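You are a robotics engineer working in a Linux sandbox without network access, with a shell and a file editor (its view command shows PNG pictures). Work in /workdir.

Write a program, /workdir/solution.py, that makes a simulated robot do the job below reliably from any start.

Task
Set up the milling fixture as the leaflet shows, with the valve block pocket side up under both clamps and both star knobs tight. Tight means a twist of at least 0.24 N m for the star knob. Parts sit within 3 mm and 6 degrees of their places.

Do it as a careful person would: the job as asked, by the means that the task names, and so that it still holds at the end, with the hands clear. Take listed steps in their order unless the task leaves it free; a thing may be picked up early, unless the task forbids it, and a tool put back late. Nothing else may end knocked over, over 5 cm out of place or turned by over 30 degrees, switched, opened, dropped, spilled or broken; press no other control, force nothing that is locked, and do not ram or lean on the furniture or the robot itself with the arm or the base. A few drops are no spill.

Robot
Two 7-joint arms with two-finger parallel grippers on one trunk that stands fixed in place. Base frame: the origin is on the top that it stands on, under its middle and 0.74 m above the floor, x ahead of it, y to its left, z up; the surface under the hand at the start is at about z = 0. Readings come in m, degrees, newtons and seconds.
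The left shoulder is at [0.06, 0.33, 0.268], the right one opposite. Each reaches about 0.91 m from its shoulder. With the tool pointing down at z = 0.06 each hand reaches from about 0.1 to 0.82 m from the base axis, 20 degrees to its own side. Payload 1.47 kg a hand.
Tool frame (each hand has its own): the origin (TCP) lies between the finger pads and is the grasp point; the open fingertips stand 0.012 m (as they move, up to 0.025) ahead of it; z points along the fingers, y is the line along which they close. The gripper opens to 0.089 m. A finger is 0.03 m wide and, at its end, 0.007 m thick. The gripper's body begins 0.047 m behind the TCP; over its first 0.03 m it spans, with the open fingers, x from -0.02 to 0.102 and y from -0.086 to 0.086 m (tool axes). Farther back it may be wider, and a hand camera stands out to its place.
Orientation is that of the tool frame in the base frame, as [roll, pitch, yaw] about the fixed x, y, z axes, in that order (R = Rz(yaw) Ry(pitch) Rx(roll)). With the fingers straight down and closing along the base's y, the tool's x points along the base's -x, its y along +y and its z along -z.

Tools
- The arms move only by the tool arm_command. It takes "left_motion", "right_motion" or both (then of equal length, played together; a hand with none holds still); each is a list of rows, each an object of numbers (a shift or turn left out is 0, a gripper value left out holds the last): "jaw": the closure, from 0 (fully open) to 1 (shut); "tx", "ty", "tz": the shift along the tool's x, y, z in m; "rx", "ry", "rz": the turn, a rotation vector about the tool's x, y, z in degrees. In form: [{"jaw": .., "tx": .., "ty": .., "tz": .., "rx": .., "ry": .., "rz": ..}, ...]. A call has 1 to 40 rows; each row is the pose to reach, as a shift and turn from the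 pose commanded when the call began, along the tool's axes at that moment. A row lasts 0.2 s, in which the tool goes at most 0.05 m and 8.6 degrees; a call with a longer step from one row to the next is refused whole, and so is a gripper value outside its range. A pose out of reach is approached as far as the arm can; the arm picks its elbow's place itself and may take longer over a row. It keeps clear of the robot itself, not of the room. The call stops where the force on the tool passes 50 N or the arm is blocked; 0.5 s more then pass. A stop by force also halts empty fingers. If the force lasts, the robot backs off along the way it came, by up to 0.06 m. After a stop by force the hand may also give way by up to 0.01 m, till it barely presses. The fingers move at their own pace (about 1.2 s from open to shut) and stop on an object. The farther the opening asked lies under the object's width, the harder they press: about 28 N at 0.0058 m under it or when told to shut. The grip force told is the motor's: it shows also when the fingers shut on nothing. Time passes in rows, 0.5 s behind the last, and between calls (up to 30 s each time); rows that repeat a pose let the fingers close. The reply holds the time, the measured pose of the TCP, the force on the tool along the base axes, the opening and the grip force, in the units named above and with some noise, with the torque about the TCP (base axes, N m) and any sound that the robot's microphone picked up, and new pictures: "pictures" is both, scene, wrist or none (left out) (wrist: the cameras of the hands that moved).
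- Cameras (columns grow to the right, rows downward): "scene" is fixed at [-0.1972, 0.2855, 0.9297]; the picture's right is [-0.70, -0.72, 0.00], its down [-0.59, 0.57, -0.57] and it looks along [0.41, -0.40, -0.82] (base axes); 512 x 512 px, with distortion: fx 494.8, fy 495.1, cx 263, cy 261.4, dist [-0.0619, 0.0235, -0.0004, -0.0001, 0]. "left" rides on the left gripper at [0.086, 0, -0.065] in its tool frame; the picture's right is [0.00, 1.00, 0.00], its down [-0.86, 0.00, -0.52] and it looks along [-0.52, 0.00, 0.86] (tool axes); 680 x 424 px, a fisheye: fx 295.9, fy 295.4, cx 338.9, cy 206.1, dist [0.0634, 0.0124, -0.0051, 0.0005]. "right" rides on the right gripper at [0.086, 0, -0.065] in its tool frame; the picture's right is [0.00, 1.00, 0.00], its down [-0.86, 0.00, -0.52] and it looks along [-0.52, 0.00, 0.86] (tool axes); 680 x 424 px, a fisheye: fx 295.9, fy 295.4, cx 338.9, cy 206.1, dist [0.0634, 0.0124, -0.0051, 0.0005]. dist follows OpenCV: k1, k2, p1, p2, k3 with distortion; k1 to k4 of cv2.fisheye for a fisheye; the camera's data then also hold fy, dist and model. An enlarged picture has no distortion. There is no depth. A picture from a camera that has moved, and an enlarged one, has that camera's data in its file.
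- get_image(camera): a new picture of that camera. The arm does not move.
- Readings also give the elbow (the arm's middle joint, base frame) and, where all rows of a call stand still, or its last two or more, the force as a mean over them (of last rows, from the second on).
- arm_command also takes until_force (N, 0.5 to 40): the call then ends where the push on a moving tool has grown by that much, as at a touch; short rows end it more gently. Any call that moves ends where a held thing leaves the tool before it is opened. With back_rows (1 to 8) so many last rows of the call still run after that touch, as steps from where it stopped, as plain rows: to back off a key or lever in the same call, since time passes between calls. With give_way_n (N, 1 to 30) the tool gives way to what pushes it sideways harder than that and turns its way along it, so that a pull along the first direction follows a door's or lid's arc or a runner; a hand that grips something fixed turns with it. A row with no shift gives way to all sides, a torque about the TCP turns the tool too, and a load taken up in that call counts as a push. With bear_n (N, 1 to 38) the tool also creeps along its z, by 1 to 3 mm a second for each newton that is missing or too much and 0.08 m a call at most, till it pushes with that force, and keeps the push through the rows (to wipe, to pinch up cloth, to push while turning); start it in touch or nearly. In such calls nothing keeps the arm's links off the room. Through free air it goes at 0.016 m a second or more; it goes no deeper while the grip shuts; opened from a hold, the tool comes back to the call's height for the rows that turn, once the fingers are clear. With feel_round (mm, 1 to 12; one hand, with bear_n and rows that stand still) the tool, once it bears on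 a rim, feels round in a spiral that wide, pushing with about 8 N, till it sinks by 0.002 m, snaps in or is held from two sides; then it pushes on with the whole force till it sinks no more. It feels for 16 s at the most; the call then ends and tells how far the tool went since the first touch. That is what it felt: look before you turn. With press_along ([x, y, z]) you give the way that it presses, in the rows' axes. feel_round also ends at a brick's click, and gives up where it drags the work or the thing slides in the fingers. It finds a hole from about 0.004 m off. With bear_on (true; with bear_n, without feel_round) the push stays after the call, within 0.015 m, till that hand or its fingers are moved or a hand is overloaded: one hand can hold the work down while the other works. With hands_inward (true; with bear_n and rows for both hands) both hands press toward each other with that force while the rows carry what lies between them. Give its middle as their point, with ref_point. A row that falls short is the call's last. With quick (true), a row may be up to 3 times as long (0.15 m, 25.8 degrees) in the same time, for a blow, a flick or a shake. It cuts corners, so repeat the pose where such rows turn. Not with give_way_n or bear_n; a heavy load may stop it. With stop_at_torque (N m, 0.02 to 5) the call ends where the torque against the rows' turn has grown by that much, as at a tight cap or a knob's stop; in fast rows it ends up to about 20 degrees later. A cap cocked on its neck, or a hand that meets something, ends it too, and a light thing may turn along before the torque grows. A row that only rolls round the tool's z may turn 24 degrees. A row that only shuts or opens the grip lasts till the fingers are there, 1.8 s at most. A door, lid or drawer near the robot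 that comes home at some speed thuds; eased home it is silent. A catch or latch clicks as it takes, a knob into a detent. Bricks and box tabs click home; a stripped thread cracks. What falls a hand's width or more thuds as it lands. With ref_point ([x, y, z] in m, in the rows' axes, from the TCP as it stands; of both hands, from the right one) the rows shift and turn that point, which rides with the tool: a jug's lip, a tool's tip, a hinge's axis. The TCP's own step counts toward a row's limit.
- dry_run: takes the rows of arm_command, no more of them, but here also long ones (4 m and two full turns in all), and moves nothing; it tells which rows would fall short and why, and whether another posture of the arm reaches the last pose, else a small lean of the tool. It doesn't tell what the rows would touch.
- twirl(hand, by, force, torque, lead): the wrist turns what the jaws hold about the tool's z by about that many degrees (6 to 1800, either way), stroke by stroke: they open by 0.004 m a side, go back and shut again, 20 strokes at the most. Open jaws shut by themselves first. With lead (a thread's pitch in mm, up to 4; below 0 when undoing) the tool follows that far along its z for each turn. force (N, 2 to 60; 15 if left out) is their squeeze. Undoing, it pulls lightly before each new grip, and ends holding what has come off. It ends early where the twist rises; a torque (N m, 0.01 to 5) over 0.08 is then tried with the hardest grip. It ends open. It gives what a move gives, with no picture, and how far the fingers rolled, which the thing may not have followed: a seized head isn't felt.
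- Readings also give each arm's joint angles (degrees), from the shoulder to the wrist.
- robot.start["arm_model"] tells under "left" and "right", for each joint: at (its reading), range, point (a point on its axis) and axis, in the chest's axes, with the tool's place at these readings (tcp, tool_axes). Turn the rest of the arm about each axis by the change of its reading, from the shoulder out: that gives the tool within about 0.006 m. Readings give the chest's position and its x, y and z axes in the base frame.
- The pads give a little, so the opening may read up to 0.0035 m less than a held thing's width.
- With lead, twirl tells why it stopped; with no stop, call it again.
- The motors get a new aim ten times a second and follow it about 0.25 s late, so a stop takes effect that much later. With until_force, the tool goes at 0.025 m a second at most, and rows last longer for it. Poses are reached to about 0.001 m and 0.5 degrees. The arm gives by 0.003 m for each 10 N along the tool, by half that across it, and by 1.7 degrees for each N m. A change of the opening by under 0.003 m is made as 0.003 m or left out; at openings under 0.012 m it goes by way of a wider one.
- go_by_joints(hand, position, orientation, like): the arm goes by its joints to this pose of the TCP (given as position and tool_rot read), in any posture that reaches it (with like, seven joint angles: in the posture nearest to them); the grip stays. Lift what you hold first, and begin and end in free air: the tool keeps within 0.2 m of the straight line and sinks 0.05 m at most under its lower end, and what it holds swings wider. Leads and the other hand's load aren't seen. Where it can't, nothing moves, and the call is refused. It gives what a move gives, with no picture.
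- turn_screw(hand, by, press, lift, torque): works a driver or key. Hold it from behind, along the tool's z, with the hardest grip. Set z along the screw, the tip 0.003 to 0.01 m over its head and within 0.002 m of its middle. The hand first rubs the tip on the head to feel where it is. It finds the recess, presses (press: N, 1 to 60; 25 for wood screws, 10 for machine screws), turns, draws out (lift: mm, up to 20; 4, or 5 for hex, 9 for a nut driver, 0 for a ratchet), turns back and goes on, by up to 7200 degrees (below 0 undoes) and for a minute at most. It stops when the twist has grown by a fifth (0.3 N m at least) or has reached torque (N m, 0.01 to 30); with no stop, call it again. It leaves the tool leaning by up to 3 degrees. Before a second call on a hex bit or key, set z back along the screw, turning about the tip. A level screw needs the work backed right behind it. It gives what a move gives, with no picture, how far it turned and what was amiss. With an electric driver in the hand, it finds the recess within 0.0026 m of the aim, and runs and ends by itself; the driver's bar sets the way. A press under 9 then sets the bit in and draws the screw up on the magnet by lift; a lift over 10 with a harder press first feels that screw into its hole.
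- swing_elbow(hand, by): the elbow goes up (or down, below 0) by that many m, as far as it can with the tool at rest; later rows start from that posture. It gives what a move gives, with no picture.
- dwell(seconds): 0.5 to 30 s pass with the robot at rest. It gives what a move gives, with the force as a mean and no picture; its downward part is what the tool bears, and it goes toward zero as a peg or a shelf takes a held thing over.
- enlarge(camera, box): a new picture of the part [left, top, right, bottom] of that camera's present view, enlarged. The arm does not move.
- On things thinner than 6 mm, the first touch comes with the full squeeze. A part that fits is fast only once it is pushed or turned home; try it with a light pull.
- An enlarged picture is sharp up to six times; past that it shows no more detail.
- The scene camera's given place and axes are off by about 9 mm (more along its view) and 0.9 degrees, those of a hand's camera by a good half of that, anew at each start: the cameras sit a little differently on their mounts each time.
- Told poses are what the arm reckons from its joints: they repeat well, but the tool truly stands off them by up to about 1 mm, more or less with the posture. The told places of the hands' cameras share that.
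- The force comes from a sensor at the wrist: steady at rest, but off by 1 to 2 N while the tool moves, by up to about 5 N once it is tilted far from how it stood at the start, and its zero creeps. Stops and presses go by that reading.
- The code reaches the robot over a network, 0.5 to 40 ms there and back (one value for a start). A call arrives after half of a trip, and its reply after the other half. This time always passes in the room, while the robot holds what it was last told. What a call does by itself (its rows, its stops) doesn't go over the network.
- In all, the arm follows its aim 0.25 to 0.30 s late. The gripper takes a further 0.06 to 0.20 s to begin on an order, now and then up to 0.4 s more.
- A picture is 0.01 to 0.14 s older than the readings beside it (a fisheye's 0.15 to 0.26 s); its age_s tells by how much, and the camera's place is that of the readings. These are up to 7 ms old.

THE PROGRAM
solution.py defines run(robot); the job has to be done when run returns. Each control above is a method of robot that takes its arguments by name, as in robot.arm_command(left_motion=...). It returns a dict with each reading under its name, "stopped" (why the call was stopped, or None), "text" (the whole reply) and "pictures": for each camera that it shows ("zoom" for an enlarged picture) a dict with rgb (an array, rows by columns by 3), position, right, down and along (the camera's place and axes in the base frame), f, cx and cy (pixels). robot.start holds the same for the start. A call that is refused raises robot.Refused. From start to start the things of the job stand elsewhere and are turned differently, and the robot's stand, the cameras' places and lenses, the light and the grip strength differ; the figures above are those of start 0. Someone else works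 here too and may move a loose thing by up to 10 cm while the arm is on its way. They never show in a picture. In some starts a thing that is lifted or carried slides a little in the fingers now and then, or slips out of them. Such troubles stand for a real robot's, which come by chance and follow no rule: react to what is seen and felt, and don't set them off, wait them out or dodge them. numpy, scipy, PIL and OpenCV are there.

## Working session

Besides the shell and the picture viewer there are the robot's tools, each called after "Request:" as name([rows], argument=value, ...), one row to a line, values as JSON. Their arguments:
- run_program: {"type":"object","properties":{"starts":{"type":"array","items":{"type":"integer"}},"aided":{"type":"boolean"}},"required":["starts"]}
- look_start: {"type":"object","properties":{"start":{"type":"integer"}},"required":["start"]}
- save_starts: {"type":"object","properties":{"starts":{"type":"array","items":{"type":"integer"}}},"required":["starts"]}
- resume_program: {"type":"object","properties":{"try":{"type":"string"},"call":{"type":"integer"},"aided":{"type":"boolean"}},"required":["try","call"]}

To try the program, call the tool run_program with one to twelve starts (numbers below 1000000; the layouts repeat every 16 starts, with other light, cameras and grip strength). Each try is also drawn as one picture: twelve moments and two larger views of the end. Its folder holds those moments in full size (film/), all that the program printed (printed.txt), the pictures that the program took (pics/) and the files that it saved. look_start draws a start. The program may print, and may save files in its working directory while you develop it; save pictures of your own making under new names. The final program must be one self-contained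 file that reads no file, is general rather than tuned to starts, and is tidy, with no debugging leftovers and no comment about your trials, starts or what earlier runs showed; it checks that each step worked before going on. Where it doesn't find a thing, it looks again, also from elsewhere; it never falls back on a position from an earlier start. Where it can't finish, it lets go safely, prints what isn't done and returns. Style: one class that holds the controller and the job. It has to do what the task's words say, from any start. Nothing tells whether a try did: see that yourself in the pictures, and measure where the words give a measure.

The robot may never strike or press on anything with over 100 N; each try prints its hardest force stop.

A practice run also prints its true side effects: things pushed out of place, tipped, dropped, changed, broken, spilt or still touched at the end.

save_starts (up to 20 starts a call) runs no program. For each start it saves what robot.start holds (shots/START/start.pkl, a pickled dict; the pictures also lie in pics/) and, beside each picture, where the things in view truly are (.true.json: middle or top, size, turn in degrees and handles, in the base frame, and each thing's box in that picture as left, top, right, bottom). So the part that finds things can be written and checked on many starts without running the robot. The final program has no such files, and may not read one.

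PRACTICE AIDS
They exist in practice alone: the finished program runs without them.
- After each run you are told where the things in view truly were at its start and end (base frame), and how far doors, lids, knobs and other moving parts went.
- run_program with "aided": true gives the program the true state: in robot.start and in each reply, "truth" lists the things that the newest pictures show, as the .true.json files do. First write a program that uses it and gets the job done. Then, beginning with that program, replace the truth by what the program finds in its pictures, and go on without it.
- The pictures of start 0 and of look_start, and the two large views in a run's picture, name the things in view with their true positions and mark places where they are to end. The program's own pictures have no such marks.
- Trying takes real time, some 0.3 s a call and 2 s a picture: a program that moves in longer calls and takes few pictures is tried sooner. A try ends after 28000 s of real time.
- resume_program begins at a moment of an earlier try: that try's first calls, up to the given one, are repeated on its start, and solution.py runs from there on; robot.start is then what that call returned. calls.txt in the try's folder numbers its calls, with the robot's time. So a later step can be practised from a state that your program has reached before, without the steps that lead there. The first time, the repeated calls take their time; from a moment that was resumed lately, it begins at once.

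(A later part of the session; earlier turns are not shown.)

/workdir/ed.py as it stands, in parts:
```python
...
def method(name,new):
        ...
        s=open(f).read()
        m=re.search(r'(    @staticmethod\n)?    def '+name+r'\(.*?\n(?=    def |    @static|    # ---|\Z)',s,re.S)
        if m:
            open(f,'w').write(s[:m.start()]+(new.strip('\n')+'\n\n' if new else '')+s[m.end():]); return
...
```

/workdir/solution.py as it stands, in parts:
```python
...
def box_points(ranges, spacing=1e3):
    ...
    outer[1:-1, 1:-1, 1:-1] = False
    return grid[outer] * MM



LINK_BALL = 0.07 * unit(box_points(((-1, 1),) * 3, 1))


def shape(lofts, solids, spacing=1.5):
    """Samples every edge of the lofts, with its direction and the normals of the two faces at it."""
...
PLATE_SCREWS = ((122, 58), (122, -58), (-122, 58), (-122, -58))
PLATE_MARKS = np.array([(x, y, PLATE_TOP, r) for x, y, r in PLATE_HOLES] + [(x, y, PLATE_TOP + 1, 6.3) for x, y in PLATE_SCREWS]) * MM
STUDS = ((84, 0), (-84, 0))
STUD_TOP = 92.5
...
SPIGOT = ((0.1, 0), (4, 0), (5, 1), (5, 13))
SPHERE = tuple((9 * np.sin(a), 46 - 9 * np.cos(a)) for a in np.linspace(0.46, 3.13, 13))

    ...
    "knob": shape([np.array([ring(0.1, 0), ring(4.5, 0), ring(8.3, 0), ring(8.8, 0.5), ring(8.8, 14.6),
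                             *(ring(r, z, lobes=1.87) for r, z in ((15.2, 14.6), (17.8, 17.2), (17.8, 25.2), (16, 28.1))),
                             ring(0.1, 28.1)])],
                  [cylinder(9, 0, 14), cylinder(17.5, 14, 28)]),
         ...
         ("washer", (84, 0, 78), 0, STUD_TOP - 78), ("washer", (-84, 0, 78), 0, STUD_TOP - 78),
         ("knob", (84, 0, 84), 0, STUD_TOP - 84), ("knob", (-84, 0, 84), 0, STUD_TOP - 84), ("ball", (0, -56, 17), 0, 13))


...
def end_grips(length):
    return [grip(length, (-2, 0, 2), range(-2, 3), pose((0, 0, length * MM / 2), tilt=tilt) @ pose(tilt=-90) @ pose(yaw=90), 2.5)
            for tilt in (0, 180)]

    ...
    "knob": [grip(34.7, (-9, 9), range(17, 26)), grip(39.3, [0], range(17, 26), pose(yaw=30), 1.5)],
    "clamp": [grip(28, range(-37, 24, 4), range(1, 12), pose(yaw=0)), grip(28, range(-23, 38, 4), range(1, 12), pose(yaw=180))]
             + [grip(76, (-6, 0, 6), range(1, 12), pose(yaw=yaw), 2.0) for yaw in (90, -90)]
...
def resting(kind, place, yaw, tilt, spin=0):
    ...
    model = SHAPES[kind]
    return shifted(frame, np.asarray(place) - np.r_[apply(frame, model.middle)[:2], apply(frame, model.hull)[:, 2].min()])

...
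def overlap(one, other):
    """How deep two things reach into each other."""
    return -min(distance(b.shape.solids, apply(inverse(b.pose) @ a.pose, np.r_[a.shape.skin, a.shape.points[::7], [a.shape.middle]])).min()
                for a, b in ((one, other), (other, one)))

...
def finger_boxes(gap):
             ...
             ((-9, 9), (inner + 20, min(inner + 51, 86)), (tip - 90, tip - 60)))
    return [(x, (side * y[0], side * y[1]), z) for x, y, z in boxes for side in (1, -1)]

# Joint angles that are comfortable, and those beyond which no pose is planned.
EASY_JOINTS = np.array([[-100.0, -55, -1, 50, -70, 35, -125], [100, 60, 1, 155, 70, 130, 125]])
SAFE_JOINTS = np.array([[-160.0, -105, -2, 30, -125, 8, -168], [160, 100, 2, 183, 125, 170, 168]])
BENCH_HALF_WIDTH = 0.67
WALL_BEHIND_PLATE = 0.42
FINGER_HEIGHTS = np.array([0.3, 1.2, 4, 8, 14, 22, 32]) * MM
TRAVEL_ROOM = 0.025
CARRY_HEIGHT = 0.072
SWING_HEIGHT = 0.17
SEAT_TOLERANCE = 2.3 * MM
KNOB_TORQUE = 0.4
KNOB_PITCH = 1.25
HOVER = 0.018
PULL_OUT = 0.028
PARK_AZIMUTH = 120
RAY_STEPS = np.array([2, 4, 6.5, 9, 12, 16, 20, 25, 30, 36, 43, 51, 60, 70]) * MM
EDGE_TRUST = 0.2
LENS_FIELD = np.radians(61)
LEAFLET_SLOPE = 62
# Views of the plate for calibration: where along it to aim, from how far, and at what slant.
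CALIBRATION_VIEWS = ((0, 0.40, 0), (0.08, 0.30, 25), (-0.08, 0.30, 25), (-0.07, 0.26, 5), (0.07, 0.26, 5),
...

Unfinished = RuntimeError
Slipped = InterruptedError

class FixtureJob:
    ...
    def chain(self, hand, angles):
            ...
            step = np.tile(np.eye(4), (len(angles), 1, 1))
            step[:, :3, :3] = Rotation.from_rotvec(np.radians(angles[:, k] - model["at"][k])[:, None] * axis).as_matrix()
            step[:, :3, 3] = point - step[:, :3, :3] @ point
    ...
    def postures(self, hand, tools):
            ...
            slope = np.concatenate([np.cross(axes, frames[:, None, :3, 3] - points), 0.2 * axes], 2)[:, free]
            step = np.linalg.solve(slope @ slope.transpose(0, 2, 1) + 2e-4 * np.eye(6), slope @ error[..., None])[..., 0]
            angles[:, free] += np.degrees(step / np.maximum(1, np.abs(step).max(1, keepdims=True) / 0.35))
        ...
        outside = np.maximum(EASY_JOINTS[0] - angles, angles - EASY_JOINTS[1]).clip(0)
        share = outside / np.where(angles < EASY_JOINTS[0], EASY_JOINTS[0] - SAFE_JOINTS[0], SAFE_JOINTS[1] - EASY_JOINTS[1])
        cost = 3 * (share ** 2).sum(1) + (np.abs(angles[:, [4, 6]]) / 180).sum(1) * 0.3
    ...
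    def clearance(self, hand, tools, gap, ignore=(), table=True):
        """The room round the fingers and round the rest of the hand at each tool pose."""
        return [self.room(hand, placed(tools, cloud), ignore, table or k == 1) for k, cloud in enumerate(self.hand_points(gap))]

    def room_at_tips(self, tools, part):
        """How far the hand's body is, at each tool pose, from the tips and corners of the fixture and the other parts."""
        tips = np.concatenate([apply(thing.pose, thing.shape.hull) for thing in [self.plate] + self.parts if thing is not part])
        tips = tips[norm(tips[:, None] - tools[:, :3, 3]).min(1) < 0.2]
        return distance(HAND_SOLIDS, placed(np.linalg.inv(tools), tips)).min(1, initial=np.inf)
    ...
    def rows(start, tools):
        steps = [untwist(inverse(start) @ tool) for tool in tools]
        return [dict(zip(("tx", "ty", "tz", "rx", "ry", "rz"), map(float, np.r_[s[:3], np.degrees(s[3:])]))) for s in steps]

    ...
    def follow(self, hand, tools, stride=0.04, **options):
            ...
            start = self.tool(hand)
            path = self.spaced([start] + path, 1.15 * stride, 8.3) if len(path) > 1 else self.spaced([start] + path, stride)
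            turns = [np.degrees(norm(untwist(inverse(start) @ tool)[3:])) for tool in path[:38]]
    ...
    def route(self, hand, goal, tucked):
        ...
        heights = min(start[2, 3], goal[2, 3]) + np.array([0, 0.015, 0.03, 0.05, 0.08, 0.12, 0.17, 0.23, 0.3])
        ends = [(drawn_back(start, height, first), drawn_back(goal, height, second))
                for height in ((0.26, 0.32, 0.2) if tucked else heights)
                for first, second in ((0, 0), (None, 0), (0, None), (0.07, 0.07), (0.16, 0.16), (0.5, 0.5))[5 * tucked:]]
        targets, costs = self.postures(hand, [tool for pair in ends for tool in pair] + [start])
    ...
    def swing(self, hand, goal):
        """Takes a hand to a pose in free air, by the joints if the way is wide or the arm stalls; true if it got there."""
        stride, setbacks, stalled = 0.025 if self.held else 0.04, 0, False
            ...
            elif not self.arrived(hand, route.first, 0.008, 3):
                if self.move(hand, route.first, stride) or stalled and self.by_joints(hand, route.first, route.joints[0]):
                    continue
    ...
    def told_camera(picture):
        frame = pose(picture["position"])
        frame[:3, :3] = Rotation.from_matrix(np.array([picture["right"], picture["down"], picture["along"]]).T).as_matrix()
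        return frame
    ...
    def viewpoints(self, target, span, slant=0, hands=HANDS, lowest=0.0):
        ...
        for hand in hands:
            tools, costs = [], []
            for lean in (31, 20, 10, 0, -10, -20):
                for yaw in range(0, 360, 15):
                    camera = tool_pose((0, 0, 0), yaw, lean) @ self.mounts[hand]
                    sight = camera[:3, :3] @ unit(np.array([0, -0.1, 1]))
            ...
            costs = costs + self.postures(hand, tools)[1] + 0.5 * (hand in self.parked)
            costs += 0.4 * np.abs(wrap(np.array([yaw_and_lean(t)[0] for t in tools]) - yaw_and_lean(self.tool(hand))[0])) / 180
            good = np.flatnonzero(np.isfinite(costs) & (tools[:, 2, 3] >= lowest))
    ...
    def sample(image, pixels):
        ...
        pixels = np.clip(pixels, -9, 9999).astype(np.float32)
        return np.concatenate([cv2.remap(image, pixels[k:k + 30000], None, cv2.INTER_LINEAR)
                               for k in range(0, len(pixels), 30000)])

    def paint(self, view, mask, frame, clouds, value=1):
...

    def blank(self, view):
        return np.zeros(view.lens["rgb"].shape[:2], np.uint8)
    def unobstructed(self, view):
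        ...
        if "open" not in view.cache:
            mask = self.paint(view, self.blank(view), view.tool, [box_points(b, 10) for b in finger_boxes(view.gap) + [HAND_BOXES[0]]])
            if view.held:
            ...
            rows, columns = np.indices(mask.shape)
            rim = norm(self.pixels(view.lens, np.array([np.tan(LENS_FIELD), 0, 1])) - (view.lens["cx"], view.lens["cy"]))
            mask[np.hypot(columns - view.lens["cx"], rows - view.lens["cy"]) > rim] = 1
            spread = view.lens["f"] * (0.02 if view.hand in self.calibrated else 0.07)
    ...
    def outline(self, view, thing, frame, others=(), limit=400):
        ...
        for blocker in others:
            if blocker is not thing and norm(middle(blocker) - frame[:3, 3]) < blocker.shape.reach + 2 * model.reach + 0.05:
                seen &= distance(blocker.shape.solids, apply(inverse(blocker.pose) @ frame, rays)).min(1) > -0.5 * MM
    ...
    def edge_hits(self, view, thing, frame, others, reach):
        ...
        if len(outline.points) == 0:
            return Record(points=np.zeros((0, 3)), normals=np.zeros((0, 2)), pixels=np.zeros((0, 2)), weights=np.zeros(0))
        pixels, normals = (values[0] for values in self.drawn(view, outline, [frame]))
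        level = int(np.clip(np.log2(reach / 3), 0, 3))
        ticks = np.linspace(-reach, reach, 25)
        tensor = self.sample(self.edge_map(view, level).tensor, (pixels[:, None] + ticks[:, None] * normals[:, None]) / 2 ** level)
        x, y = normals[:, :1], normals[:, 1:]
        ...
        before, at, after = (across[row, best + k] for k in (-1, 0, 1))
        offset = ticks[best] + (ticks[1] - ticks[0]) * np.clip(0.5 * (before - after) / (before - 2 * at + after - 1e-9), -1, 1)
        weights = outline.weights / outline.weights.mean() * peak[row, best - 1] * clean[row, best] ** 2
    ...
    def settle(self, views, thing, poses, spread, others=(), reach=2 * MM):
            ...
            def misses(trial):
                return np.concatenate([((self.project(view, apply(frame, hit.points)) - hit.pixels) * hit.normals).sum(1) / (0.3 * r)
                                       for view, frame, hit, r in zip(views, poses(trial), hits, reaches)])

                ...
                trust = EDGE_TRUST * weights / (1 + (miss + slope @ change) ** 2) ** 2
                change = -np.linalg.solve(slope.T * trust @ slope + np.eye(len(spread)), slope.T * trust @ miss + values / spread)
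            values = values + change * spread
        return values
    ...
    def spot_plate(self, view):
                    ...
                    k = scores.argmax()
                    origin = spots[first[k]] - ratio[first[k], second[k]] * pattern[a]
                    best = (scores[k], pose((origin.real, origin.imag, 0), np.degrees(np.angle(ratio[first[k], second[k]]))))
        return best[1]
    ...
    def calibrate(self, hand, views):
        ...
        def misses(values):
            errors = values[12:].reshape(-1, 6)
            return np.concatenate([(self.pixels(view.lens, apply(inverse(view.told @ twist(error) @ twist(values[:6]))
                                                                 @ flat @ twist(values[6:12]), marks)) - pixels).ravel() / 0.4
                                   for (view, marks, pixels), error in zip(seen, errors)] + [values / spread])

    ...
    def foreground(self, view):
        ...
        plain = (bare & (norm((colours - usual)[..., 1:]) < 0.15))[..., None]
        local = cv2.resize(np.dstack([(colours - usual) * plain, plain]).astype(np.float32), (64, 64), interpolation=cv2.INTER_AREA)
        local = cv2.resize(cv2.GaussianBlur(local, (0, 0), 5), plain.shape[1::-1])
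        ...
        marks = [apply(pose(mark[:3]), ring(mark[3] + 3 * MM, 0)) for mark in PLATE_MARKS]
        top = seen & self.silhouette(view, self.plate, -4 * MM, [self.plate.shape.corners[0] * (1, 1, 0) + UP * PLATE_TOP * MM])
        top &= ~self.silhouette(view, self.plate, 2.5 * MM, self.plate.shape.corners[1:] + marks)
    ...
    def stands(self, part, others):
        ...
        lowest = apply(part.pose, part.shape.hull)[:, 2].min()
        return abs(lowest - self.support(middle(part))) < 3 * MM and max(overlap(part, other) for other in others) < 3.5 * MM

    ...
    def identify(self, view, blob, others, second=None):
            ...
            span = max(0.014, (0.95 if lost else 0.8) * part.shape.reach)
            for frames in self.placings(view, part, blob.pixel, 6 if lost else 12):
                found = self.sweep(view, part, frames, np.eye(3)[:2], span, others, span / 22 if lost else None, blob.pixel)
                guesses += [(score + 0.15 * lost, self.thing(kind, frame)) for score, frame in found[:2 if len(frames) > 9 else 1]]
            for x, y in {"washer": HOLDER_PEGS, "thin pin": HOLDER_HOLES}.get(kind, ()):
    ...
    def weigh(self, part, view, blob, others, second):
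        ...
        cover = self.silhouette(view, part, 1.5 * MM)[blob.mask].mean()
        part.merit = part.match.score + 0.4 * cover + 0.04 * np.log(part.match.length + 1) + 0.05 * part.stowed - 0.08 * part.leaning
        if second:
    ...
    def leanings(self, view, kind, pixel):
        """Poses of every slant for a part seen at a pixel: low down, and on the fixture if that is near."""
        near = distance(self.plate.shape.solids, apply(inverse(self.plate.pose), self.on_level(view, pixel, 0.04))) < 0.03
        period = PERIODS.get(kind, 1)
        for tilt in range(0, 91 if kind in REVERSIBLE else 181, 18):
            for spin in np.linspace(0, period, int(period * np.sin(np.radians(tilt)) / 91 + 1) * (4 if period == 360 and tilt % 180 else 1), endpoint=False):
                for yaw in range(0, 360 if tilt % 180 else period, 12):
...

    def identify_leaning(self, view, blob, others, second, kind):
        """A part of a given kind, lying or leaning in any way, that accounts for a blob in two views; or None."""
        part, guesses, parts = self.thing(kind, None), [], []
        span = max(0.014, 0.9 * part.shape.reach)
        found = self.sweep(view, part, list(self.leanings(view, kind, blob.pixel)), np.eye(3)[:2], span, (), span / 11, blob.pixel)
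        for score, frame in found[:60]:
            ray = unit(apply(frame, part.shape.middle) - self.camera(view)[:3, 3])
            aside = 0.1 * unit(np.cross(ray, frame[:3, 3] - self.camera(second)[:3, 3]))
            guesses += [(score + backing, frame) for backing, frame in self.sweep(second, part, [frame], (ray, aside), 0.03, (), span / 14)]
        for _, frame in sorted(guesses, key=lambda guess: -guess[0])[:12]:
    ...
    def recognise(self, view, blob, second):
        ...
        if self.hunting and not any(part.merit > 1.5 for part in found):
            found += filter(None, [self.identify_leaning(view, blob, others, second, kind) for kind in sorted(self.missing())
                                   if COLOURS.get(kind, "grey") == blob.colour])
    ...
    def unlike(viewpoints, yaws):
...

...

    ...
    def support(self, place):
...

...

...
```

```bash
cd /workdir; cp -r src /tmp/src_pre_tidy; cp solution.py /tmp/sol_pre_tidy.py; cat > tmp/e.py <<'EOF'
from ed import *
sub('''    return grid[outer] * MM



LINK_BALL = 0.07 * unit(box_points(((-1, 1),) * 3, 1))


''','''    return grid[outer] * MM


''')
sub('''    return [(x, (side * y[0], side * y[1]), z) for x, y, z in boxes for side in (1, -1)]

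# Joint''','''    return [(x, (side * y[0], side * y[1]), z) for x, y, z in boxes for side in (1, -1)]


# Joint''')
sub('''BENCH_HALF_WIDTH = 0.67
WALL_BEHIND_PLATE = 0.42
FINGER_HEIGHTS = np.array([0.3, 1.2, 4, 8, 14, 22, 32]) * MM
TRAVEL_ROOM = 0.025
CARRY_HEIGHT = 0.072
SWING_HEIGHT = 0.17
SEAT_TOLERANCE = 2.3 * MM
KNOB_TORQUE = 0.4
KNOB_PITCH = 1.25
HOVER = 0.018
PULL_OUT = 0.028
PARK_AZIMUTH = 120
RAY_STEPS = np.array([2, 4, 6.5, 9, 12, 16, 20, 25, 30, 36, 43, 51, 60, 70]) * MM
EDGE_TRUST = 0.2
LENS_FIELD = np.radians(61)
LEAFLET_SLOPE = 62
''','''
# The room.
BENCH_HALF_WIDTH = 0.67
WALL_BEHIND_PLATE = 0.42
LEAFLET_SLOPE = 62

# Moving and handling.
FINGER_HEIGHTS = np.array([0.3, 1.2, 4, 8, 14, 22, 32]) * MM
TRAVEL_ROOM = 0.025
CARRY_HEIGHT = 0.072
SWING_HEIGHT = 0.17
HOVER = 0.018
PULL_OUT = 0.028
PARK_AZIMUTH = 120
SEAT_TOLERANCE = 2.3 * MM
KNOB_TORQUE = 0.4
KNOB_PITCH = 1.25

# Seeing.
RAY_STEPS = np.array([2, 4, 6.5, 9, 12, 16, 20, 25, 30, 36, 43, 51, 60, 70]) * MM
LINK_BALL = 0.07 * unit(box_points(((-1, 1),) * 3, 1))
EDGE_TRUST = 0.2
LENS_FIELD = np.radians(61)
''')
sub('''Unfinished = RuntimeError
Slipped''','''# Raised when the job cannot go on, and when a part has left the fingers.
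Unfinished = RuntimeError
Slipped''')
sub('''PLATE_MARKS = np.array([(x, y, PLATE_TOP, r) for x, y, r in PLATE_HOLES] + [(x, y, PLATE_TOP + 1, 6.3) for x, y in PLATE_SCREWS]) * MM''',
'''PLATE_MARKS = np.array([(x, y, PLATE_TOP, r) for x, y, r in PLATE_HOLES]
                       + [(x, y, PLATE_TOP + 1, 6.3) for x, y in PLATE_SCREWS]) * MM''')
sub('''                             *(ring(r, z, lobes=1.87) for r, z in ((15.2, 14.6), (17.8, 17.2), (17.8, 25.2), (16, 28.1))),
                             ring(0.1, 28.1)])],''','''                             *(ring(r, z, lobes=1.87) for r, z in STAR), ring(0.1, 28.1)])],''')
sub('''SPHERE = tuple(''','''STAR = ((15.2, 14.6), (17.8, 17.2), (17.8, 25.2), (16, 28.1))
SPHERE = tuple(''')
sub('''(-84, 0, 84), 0, STUD_TOP - 84), ("ball",''','''(-84, 0, 84), 0, STUD_TOP - 84),
         ("ball",''')
sub('''    return [grip(length, (-2, 0, 2), range(-2, 3), pose((0, 0, length * MM / 2), tilt=tilt) @ pose(tilt=-90) @ pose(yaw=90), 2.5)
''','''    return [grip(length, (-2, 0, 2), range(-2, 3), pose((0, 0, length * MM / 2), tilt=tilt - 90) @ pose(yaw=90), 2.5)
''')
sub('''range(1, 12), pose(yaw=0)), grip(28, range(-23''','''range(1, 12)), grip(28, range(-23''')
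sub('''    return shifted(frame, np.asarray(place) - np.r_[apply(frame, model.middle)[:2], apply(frame, model.hull)[:, 2].min()])''',
'''    foot = np.r_[apply(frame, model.middle)[:2], apply(frame, model.hull)[:, 2].min()]
    return shifted(frame, np.asarray(place) - foot)''')
sub('''    return -min(distance(b.shape.solids, apply(inverse(b.pose) @ a.pose, np.r_[a.shape.skin, a.shape.points[::7], [a.shape.middle]])).min()
                for a, b in ((one, other), (other, one)))''','''    depths = []
    for a, b in ((one, other), (other, one)):
        points = np.r_[a.shape.skin, a.shape.points[::7], [a.shape.middle]]
        depths.append(-distance(b.shape.solids, apply(inverse(b.pose) @ a.pose, points)).min())
    return max(depths)''')
sub('''            step[:, :3, :3] = Rotation.from_rotvec(np.radians(angles[:, k] - model["at"][k])[:, None] * axis).as_matrix()''',
'''            turns = np.radians(angles[:, k] - model["at"][k])
            step[:, :3, :3] = Rotation.from_rotvec(turns[:, None] * axis).as_matrix()''')
sub('''            step = np.linalg.solve(slope @ slope.transpose(0, 2, 1) + 2e-4 * np.eye(6), slope @ error[..., None])[..., 0]''',
'''            damped = slope @ slope.transpose(0, 2, 1) + 2e-4 * np.eye(6)
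            step = np.linalg.solve(damped, slope @ error[..., None])[..., 0]''')
sub('''        share = outside / np.where(angles < EASY_JOINTS[0], EASY_JOINTS[0] - SAFE_JOINTS[0], SAFE_JOINTS[1] - EASY_JOINTS[1])''',
'''        share = outside / np.where(angles < EASY_JOINTS[0], *np.abs(EASY_JOINTS - SAFE_JOINTS))''')
sub('''table or k == 1) for k, cloud in enumerate(self.hand_points(gap))]''','''table or k == 1)
                for k, cloud in enumerate(self.hand_points(gap))]''')
sub('''"""How far the hand's body is, at each tool pose, from the tips and corners of the fixture and the other parts."""''',
'''"""How far the hand's body is, at each tool pose, from the tips and corners of the fixture and other parts."""''')
sub('''        tips = np.concatenate([apply(thing.pose, thing.shape.hull) for thing in [self.plate] + self.parts if thing is not part])''',
'''        tips = np.concatenate([apply(thing.pose, thing.shape.hull) for thing in [self.plate] + self.parts
                               if thing is not part])''')
sub('''        return [dict(zip(("tx", "ty", "tz", "rx", "ry", "rz"), map(float, np.r_[s[:3], np.degrees(s[3:])]))) for s in steps]''',
'''        return [dict(zip(("tx", "ty", "tz", "rx", "ry", "rz"), np.r_[step[:3], np.degrees(step[3:])].tolist()))
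                for step in steps]''')
sub('''            path = self.spaced([start] + path, 1.15 * stride, 8.3) if len(path) > 1 else self.spaced([start] + path, stride)''',
'''            limits = (1.15 * stride, 8.3) if len(path) > 1 else (stride,)
            path = self.spaced([start] + path, *limits)''')
sub('''        ends = [(drawn_back(start, height, first), drawn_back(goal, height, second))
                for height in ((0.26, 0.32, 0.2) if tucked else heights)
                for first, second in ((0, 0), (None, 0), (0, None), (0.07, 0.07), (0.16, 0.16), (0.5, 0.5))[5 * tucked:]]''',
'''        inwards = ((0, 0), (None, 0), (0, None), (0.07, 0.07), (0.16, 0.16), (0.5, 0.5))
        if tucked:
            heights, inwards = (0.26, 0.32, 0.2), inwards[-1:]
        ends = [(drawn_back(start, height, first), drawn_back(goal, height, second))
                for height in heights for first, second in inwards]''')
sub('''"""Takes a hand to a pose in free air, by the joints if the way is wide or the arm stalls; true if it got there."""''',
'''"""Takes a hand to a pose in free air, by the joints if the way is wide or it stalls; true if it got there."""''')
sub('''                if self.move(hand, route.first, stride) or stalled and self.by_joints(hand, route.first, route.joints[0]):''',
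'''                if (self.move(hand, route.first, stride)
                        or stalled and self.by_joints(hand, route.first, route.joints[0])):''')
sub('''        frame[:3, :3] = Rotation.from_matrix(np.array([picture["right"], picture["down"], picture["along"]]).T).as_matrix()''',
'''        axes = np.array([picture["right"], picture["down"], picture["along"]]).T
        frame[:3, :3] = Rotation.from_matrix(axes).as_matrix()''')
sub('''            costs += 0.4 * np.abs(wrap(np.array([yaw_and_lean(t)[0] for t in tools]) - yaw_and_lean(self.tool(hand))[0])) / 180''',
'''            turns = wrap(np.array([yaw_and_lean(tool)[0] for tool in tools]) - yaw_and_lean(self.tool(hand))[0])
            costs += 0.4 * np.abs(turns) / 180''')
sub('''            mask = self.paint(view, self.blank(view), view.tool, [box_points(b, 10) for b in finger_boxes(view.gap) + [HAND_BOXES[0]]])''',
'''            clouds = [box_points(b, 10) for b in finger_boxes(view.gap) + [HAND_BOXES[0]]]
            mask = self.paint(view, self.blank(view), view.tool, clouds)''')
sub('''            rim = norm(self.pixels(view.lens, np.array([np.tan(LENS_FIELD), 0, 1])) - (view.lens["cx"], view.lens["cy"]))
            mask[np.hypot(columns - view.lens["cx"], rows - view.lens["cy"]) > rim] = 1''','''            centre = view.lens["cx"], view.lens["cy"]
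            rim = norm(self.pixels(view.lens, np.array([np.tan(LENS_FIELD), 0, 1])) - centre)
            mask[np.hypot(columns - centre[0], rows - centre[1]) > rim] = 1''')
sub('''            if blocker is not thing and norm(middle(blocker) - frame[:3, 3]) < blocker.shape.reach + 2 * model.reach + 0.05:''',
'''            near = norm(middle(blocker) - frame[:3, 3]) < blocker.shape.reach + 2 * model.reach + 0.05
            if near and blocker is not thing:''')
sub('''pixels=np.zeros((0, 2)), weights=np.zeros(0))''','''pixels=np.zeros((0, 2)),
                          weights=np.zeros(0))''')
sub('''        tensor = self.sample(self.edge_map(view, level).tensor, (pixels[:, None] + ticks[:, None] * normals[:, None]) / 2 ** level)''',
'''        probes = pixels[:, None] + ticks[:, None] * normals[:, None]
        tensor = self.sample(self.edge_map(view, level).tensor, probes / 2 ** level)''')
sub('''        offset = ticks[best] + (ticks[1] - ticks[0]) * np.clip(0.5 * (before - after) / (before - 2 * at + after - 1e-9), -1, 1)''',
'''        between = np.clip(0.5 * (before - after) / (before - 2 * at + after - 1e-9), -1, 1)
        offset = ticks[best] + (ticks[1] - ticks[0]) * between''')
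sub('''                return np.concatenate([((self.project(view, apply(frame, hit.points)) - hit.pixels) * hit.normals).sum(1) / (0.3 * r)
                                       for view, frame, hit, r in zip(views, poses(trial), hits, reaches)])''',
'''                return np.concatenate([
                    ((self.project(view, apply(frame, hit.points)) - hit.pixels) * hit.normals).sum(1) / (0.3 * r)
                    for view, frame, hit, r in zip(views, poses(trial), hits, reaches)])''')
sub('''np.eye(len(spread)), slope.T * trust @ miss + values / spread)''','''np.eye(len(spread)),
                                          slope.T * trust @ miss + values / spread)''')
sub('''                    origin = spots[first[k]] - ratio[first[k], second[k]] * pattern[a]
                    best = (scores[k], pose((origin.real, origin.imag, 0), np.degrees(np.angle(ratio[first[k], second[k]]))))''',
'''                    turn = ratio[first[k], second[k]]
                    origin = spots[first[k]] - turn * pattern[a]
                    best = (scores[k], pose((origin.real, origin.imag, 0), np.degrees(np.angle(turn))))''')
sub('''            errors = values[12:].reshape(-1, 6)
            return np.concatenate([(self.pixels(view.lens, apply(inverse(view.told @ twist(error) @ twist(values[:6]))
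                                                                 @ flat @ twist(values[6:12]), marks)) - pixels).ravel() / 0.4
                                   for (view, marks, pixels), error in zip(seen, errors)] + [values / spread])''',
'''            mount, plate, result = twist(values[:6]), flat @ twist(values[6:12]), []
            for (view, marks, pixels), error in zip(seen, values[12:].reshape(-1, 6)):
                points = apply(inverse(view.told @ twist(error) @ mount) @ plate, marks)
                result.append((self.pixels(view.lens, points) - pixels).ravel() / 0.4)
            return np.concatenate(result + [values / spread])''')
sub('''        local = cv2.resize(np.dstack([(colours - usual) * plain, plain]).astype(np.float32), (64, 64), interpolation=cv2.INTER_AREA)''',
'''        local = np.dstack([(colours - usual) * plain, plain]).astype(np.float32)
        local = cv2.resize(local, (64, 64), interpolation=cv2.INTER_AREA)''')
sub('''        top = seen & self.silhouette(view, self.plate, -4 * MM, [self.plate.shape.corners[0] * (1, 1, 0) + UP * PLATE_TOP * MM])''',
'''        face = self.plate.shape.corners[0] * (1, 1, 0) + UP * PLATE_TOP * MM
        top = seen & self.silhouette(view, self.plate, -4 * MM, [face])''')
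sub('''        return abs(lowest - self.support(middle(part))) < 3 * MM and max(overlap(part, other) for other in others) < 3.5 * MM''',
'''        return (abs(lowest - self.support(middle(part))) < 3 * MM
                and max(overlap(part, other) for other in others) < 3.5 * MM)''')
sub('''            for frames in self.placings(view, part, blob.pixel, 6 if lost else 12):
                found = self.sweep(view, part, frames, np.eye(3)[:2], span, others, span / 22 if lost else None, blob.pixel)
                guesses += [(score + 0.15 * lost, self.thing(kind, frame)) for score, frame in found[:2 if len(frames) > 9 else 1]]''',
'''            turn, step = (6, span / 22) if lost else (12, None)
            for frames in self.placings(view, part, blob.pixel, turn):
                found = self.sweep(view, part, frames, np.eye(3)[:2], span, others, step, blob.pixel)
                guesses += [(score + 0.15 * lost, self.thing(kind, frame))
                            for score, frame in found[:2 if len(frames) > 9 else 1]]''')
sub('''        part.merit = part.match.score + 0.4 * cover + 0.04 * np.log(part.match.length + 1) + 0.05 * part.stowed - 0.08 * part.leaning''',
'''        part.merit = (part.match.score + 0.4 * cover + 0.04 * np.log(part.match.length + 1)
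                      + 0.05 * part.stowed - 0.08 * part.leaning)''')
sub('''        near = distance(self.plate.shape.solids, apply(inverse(self.plate.pose), self.on_level(view, pixel, 0.04))) < 0.03''',
'''        place = apply(inverse(self.plate.pose), self.on_level(view, pixel, 0.04))
        near = distance(self.plate.shape.solids, place) < 0.03''')
sub('''            for spin in np.linspace(0, period, int(period * np.sin(np.radians(tilt)) / 91 + 1) * (4 if period == 360 and tilt % 180 else 1), endpoint=False):''',
'''            spins = int(period * np.sin(np.radians(tilt)) / 91 + 1) * (4 if period == 360 and tilt % 180 else 1)
            for spin in np.linspace(0, period, spins, endpoint=False):''')
sub('''        found = self.sweep(view, part, list(self.leanings(view, kind, blob.pixel)), np.eye(3)[:2], span, (), span / 11, blob.pixel)
        for score, frame in found[:60]:''','''        frames = list(self.leanings(view, kind, blob.pixel))
        for score, frame in self.sweep(view, part, frames, np.eye(3)[:2], span, (), span / 11, blob.pixel)[:60]:''')
sub('''            guesses += [(score + backing, frame) for backing, frame in self.sweep(second, part, [frame], (ray, aside), 0.03, (), span / 14)]''',
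'''            found = self.sweep(second, part, [frame], (ray, aside), 0.03, (), span / 14)
            guesses += [(score + backing, frame) for backing, frame in found]''')
sub('''second, kind) for kind in sorted(self.missing())
                                   if COLOURS''','''second, kind)
                                   for kind in sorted(self.missing()) if COLOURS''')
sub('''        return sorted(viewpoints, key=lambda v: v.cost + sum(1.8 * np.exp(-(wrap(yaw_and_lean(v.tool)[0] - yaw) / 65) ** 2)
                                                             for yaw in yaws))''',
'''        def cost(viewpoint):
            apart = wrap(yaw_and_lean(viewpoint.tool)[0] - np.array(yaws, float))
            return viewpoint.cost + 1.8 * np.exp(-(apart / 65) ** 2).sum()

        return sorted(viewpoints, key=cost)''')
sub('''        return max([0.0] + [top * MM for thing, top in ((self.plate, PLATE_TOP), (self.holder, HOLDER_TOP))
                            if distance(thing.shape.solids[:1], apply(inverse(thing.pose), np.r_[place[:2], 0.01])) < 0])''',
'''        for thing, top in ((self.plate, PLATE_TOP), (self.holder, HOLDER_TOP)):
            if distance(thing.shape.solids[:1], apply(inverse(thing.pose), np.r_[place[:2], 0.01])) < 0:
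                return top * MM
        return 0.0''')
sub('''                turned = np.degrees(np.arccos(((np.einsum("nij,ij->n", tools[:, :3, :3], tool[:3, :3]) - 1) / 2).clip(-1, 1)))''',
'''                cosines = (np.einsum("nij,ij->n", tools[:, :3, :3], tool[:3, :3]) - 1) / 2
                turned = np.degrees(np.arccos(cosines.clip(-1, 1)))''')
sub('''            beside = self.room(hand, np.concatenate([fingers + UP * 4 * MM, fingers + UP * lift, fingers + 0.04 * back], 1), [part], table=False)''',
'''            fingers = np.concatenate([fingers + UP * 4 * MM, fingers + UP * lift, fingers + 0.04 * back], 1)
            beside = self.room(hand, fingers, [part], table=False)''')
sub('''        lift = PULL_OUT if part.stowed else 0.012
        options = []''','''        lift = PULL_OUT if part.stowed else 0.012
        stations = (sources, np.zeros(len(sources)), lift), (goal.frames, goal.costs, goal.lift)
        options = []''')
sub('''in ((sources, np.zeros(len(sources)), lift), (goal.frames, goal.costs, goal.lift)):''','''in stations:''')
sub('''                for style in self.styles(part, grip, lean, *(end.frames[k] for end, k in zip(ends, least)), floors, thorough):''',
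'''                source, target = (end.frames[k] for end, k in zip(ends, least))
                for style in self.styles(part, grip, lean, source, target, floors, thorough):''')
sub('''            if distance(part.shape.solids, apply(inverse(style.in_hand), self.hand_points(grip.width)[1])).min() < 2 * MM:''',
'''            body = apply(inverse(style.in_hand), self.hand_points(grip.width)[1])
            if distance(part.shape.solids, body).min() < 2 * MM:''')
sub('''                    choice = self.best_pose(hand, part, end.frames @ inverse(style.in_hand), end.costs[hand], grip.width,
                                            end.lift, limit - total)''','''                    tools = end.frames @ inverse(style.in_hand)
                    choice = self.best_pose(hand, part, tools, end.costs[hand], grip.width, end.lift, limit - total)''')
sub('''lift=seat.depth + HOVER, upright=knob, seat=seat)''','''lift=seat.depth + HOVER, upright=knob,
                      seat=seat)''')
sub('''for x in np.arange(0.2, 0.53, 0.02) for y in np.arange(-0.5, 0.51, 0.02)])''','''for x in np.arange(0.2, 0.53, 0.02)
                          for y in np.arange(-0.5, 0.51, 0.02)])''')
sub('''        costs = []
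        for turn, lean in ((0, -38), (180, 52)):
            tools = np.array([backed(tool_pose(place + UP * 0.01, heading(frame[:3, 2] - 0.01 * frame[:3, 0]) + turn, lean), 0.02)
                              for place, frame in zip(places, frames)])''','''        yaws = heading((frames[:, :3, 2] - 0.01 * frames[:, :3, 0]).T)
        costs = []
        for turn, lean in ((0, -38), (180, 52)):
            tools = np.array([backed(tool_pose(place + UP * 0.01, yaw + turn, lean), 0.02)
                              for place, yaw in zip(places, yaws)])''')
sub('''                courses.append((way, lengths[gains.argmax()], -60 * gains.max() + 0.6 * abs(np.sin(np.radians(2 * turn)))))''',
'''                cost = 0.6 * abs(np.sin(np.radians(2 * turn))) - 60 * gains.max()
                courses.append((way, lengths[gains.argmax()], cost))''')
sub('''        for k, (lean, side, share) in enumerate(np.random.default_rng(0).uniform((-40, -7, 0.12), (40, 7, 0.78), (4000, 3))):''',
'''        samples = np.random.default_rng(0).uniform((-40, -7, 0.12), (40, 7, 0.78), (4000, 3))
        for k, (lean, side, share) in enumerate(samples):''')
sub('''            path = [shifted(tools[k], UP * 0.04)] + [shifted(tools[k], ways[k] * share) for share in np.linspace(0, 1, 6)]''',
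'''            path = [shifted(tools[k], shift) for shift in (UP * 0.04, *np.linspace(0, ways[k], 6))]''')
sub('''        tools = [backed(tool, way) for way in np.arange(0.025, 0.09, 0.005)]''','''        ways = np.arange(0.025, 0.09, 0.005)
        tools = [backed(tool, way) for way in ways]''')
sub('''(np.arange(0.025, 0.09, 0.005) + ahead > fingertip''','''(ways + ahead > fingertip''')
sub('''        if self.feel_to(held.hand, shifted(tool, UP * height), 8 if on_stud else 25, (1.5 if on_stud else 4) * MM) > 5 * MM:''',
'''        pull, stride = (8, 1.5 * MM) if on_stud else (25, 4 * MM)
        if self.feel_to(held.hand, shifted(tool, UP * height), pull, stride) > 5 * MM:''')
sub('''            in_hand = moved(rough, self.settle(views, held.part, lambda values: [view.tool @ moved(rough, values) for view in views],
                                               spread, others))''','''            best = self.settle(views, held.part, lambda values: [view.tool @ moved(rough, values) for view in views],
                               spread, others)
            in_hand = moved(rough, best)''')
sub('''            for way, span, turns in ((self.camera(view)[:3, 1], 3 * MM, range(-4, 5, 2)), (UP, 0.012, range(-60, 61, 4))):''',
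'''            slides = (self.camera(view)[:3, 1], 3 * MM, range(-4, 5, 2)), (UP, 0.012, range(-60, 61, 4))
            for way, span, turns in slides:''')
sub('''                found = self.sweep(view, held.part, frames, (way, view.tool[:3, 1] * 2 * MM / span), span, others, span / 15)''',
'''                axes = way, view.tool[:3, 1] * 2 * MM / span
                found = self.sweep(view, held.part, frames, axes, span, others, span / 15)''')
sub('''            choice.view = self.close_up(held.hand, held.part, self.tool(held.hand) @ held.in_hand, 0.008, [mouth + ring(0.014, 0)])
            before = held.in_hand
''','''            before, rim = held.in_hand, mouth + ring(0.014, 0)
            choice.view = self.close_up(held.hand, held.part, self.tool(held.hand) @ before, 0.008, [rim])
''')
sub('''                self.measure_hold([choice.view, self.close_up(held.hand, held.part, self.tool(held.hand) @ before, 0.012)])''',
'''                second = self.close_up(held.hand, held.part, self.tool(held.hand) @ before, 0.012)
                self.measure_hold([choice.view, second])''')
sub('''others) for frame in frames[:len(frames) // 40 + 3]]
        match, frame = max(((self.match(view, part, frame, others), frame) for frame in frames), key=lambda fit: fit[0].score)''',
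'''others)
                  for frame in frames[:len(frames) // 40 + 3]]
        frame = max(frames, key=lambda frame: self.match(view, part, frame, others).score)
        match = self.match(view, part, frame, others)''')
sub('''        frames = [self.plate.pose @ shifted(tip, -UP * sunk) @ pose(yaw=side, tilt=tilt) @ pose(yaw=yaw - side) @ hanging
''','''        frames = [self.plate.pose @ shifted(tip, -UP * sunk) @ pose(yaw=side, tilt=tilt) @ pose(yaw=yaw - side)
                  @ hanging
''')
sub('''"""Close pictures of a part, and of the space up to a rise above it, from two sides as far as they are reached."""''',
'''"""Close pictures of a part, and of the space up to a rise above it, from two sides if they are reached."""''')
sub('''            views += filter(None, [self.look_from(self.unlike(self.viewpoints(middle(part), 0.2, slant), yaws), points)])''',
'''            viewpoints = self.unlike(self.viewpoints(middle(part), 0.2, slant), yaws)
            views += filter(None, [self.look_from(viewpoints, points)])''')
sub('''        short = (self.tool(hand) @ self.held.in_hand @ pose(part.shape.middle))[2, 3] - apply(target, part.shape.middle)[2]''',
'''        short = apply(self.tool(hand) @ self.held.in_hand - target, part.shape.middle)[2]''')
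sub('''        held, seat = self.held, goal.seat
        for _ in range(3):''','''        held, seat = self.held, goal.seat
        fasten = self.screw_down if seat.kind == "knob" else self.press_in
        for _ in range(3):''')
sub('''(self.screw_down if seat.kind == "knob" else self.press_in)(held.hand''','''fasten(held.hand''')
sub('''            for other in sorted(near, key=lambda other: distance(other.shape.solids, apply(inverse(other.pose), cloud)).min()):''',
'''            near.sort(key=lambda other: distance(other.shape.solids, apply(inverse(other.pose), cloud)).min())
            for other in near:''')
sub('''    def blank(self, view):''','''    @staticmethod
    def blank(view):''')
sub('''    def styles(self, part, grip, lean''','''    @staticmethod
    def styles(part, grip, lean''')
sub('''    return max(depths)
''','''    return max(depths)
''')
EOF
PYTHONPATH=. python3 tmp/e.py; ./build.sh final; awk 'length>120 {print NR": "length": "$0}' solution.py; python3 tmp/unused.py; cat ed.py; grep -n -B3 -A1 "# ------" solution.py | head -150
```

```text
!!! FAILED 0 '    return [(x, (side * y[0], side * y[1]), z) for x, y, z in boxes fo'
unused method __init__
unused func run
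undefined lathe at
import glob,re
def _files(): return sorted(glob.glob('/workdir/src/*.py'))
def sub(old,new,every=False):
    hits=[f for f in _files() if old in open(f).read()]
    n=sum(open(f).read().count(old) for f in hits)
    if n==0 or (n>1 and not every): print('!!! FAILED',n,repr(old[:70])); return
    for f in hits:
        s=open(f).read(); open(f,'w').write(s.replace(old,new))
def method(name,new):
    """replace a method (with its decorator) by new text"""
    for f in _files():
        s=open(f).read()
        m=re.search(r'(    @staticmethod\n)?    def '+name+r'\(.*?\n(?=    def |    @static|    # ---|\Z)',s,re.S)
        if m:
            open(f,'w').write(s[:m.start()]+(new.strip('\n')+'\n\n' if new else '')+s[m.end():]); return
    print('!!! NO METHOD',name)
17-UP = np.array([0.0, 0.0, 1.0])
18-
19-
20:# ---------------------------------------------------------------------------------------------- poses
21-
--
93-    return vectors / (norm(vectors)[..., None] + 1e-12)
94-
95-
96:# --------------------------------------------------------------------------------------------- shapes
97-# Shapes are written in mm.  A loft is a stack of rings; a solid is a rounded box, for clearance and sight.
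--
421-    def thing(kind, frame):
422-        return Record(kind=kind, shape=SHAPES[kind], pose=frame, seated=False, stowed=False, leaning=False, merit=0.0)
423-
424:    # ------------------------------------------------------------------------------------ arm model
425-
--
469-        cost[(share.max(1) > 1) | (norm(error) > 2 * MM)] = np.inf
470-        return angles, cost
471-
472:    # ------------------------------------------------------------------------------------ clearance
473-
--
525-    def leeway(self, hand, tools):
526-        return self.room(hand, self.swept(hand, tools))
527-
528:    # --------------------------------------------------------------------------------------- motion
529-
--
733-                self.get_free(hand)
734-        return hand in self.parked
735-
736:    # -------------------------------------------------------------------------------------- cameras
737-
--
807-                found += [Record(hand=hand, tool=tools[k], cost=costs[k]) for k in good[room > TRAVEL_ROOM]]
808-        return sorted(found, key=lambda viewpoint: viewpoint.cost)
809-
810:    # ---------------------------------------------------------------------------------- edge fitting
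811-
--
1032-
1033-        return moved(self.settle(views, thing, lambda values: [moved(values)] * len(views), spread, others, reach))
1034-
1035:    # ---------------------------------------------------------------------- plate, holder and leaflet
1036-
--
1152-        self.calibrated.add(hand)
1153-        return True
1154-
1155:    # ---------------------------------------------------------------------------------- loose parts
1156-
--
1361-            if len(self.parts) == count or not self.silhouette(view, self.parts[-1], 4 * MM)[pixel[::-1]]:
1362-                rest &= ~mask
1363-
1364:    # --------------------------------------------------------------------------------------- survey
1365-
--
1529-                inner = cv2.erode(np.pad(self.unobstructed(view), 1), np.ones((61, 61), np.uint8))[1:-1, 1:-1]
1530-                unseen *= 1 - 0.97 * self.sample(inner * self.bench_mask(view), self.project(view, grid)[None])[0]
1531-
1532:    # ------------------------------------------------------------------------------- grasp planning
1533-
--
1832-        return best or self.plan(part, goal, 17.0, thorough=True)
1833-
1834-
1835:    # ------------------------------------------------------------------------------------- handling
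1836-
--
2162-            self.failures.append((held.hand, tool))
2163-        return held.part.seated
2164-
2165:    # -------------------------------------------------------------------------------------- the job
2166-
```

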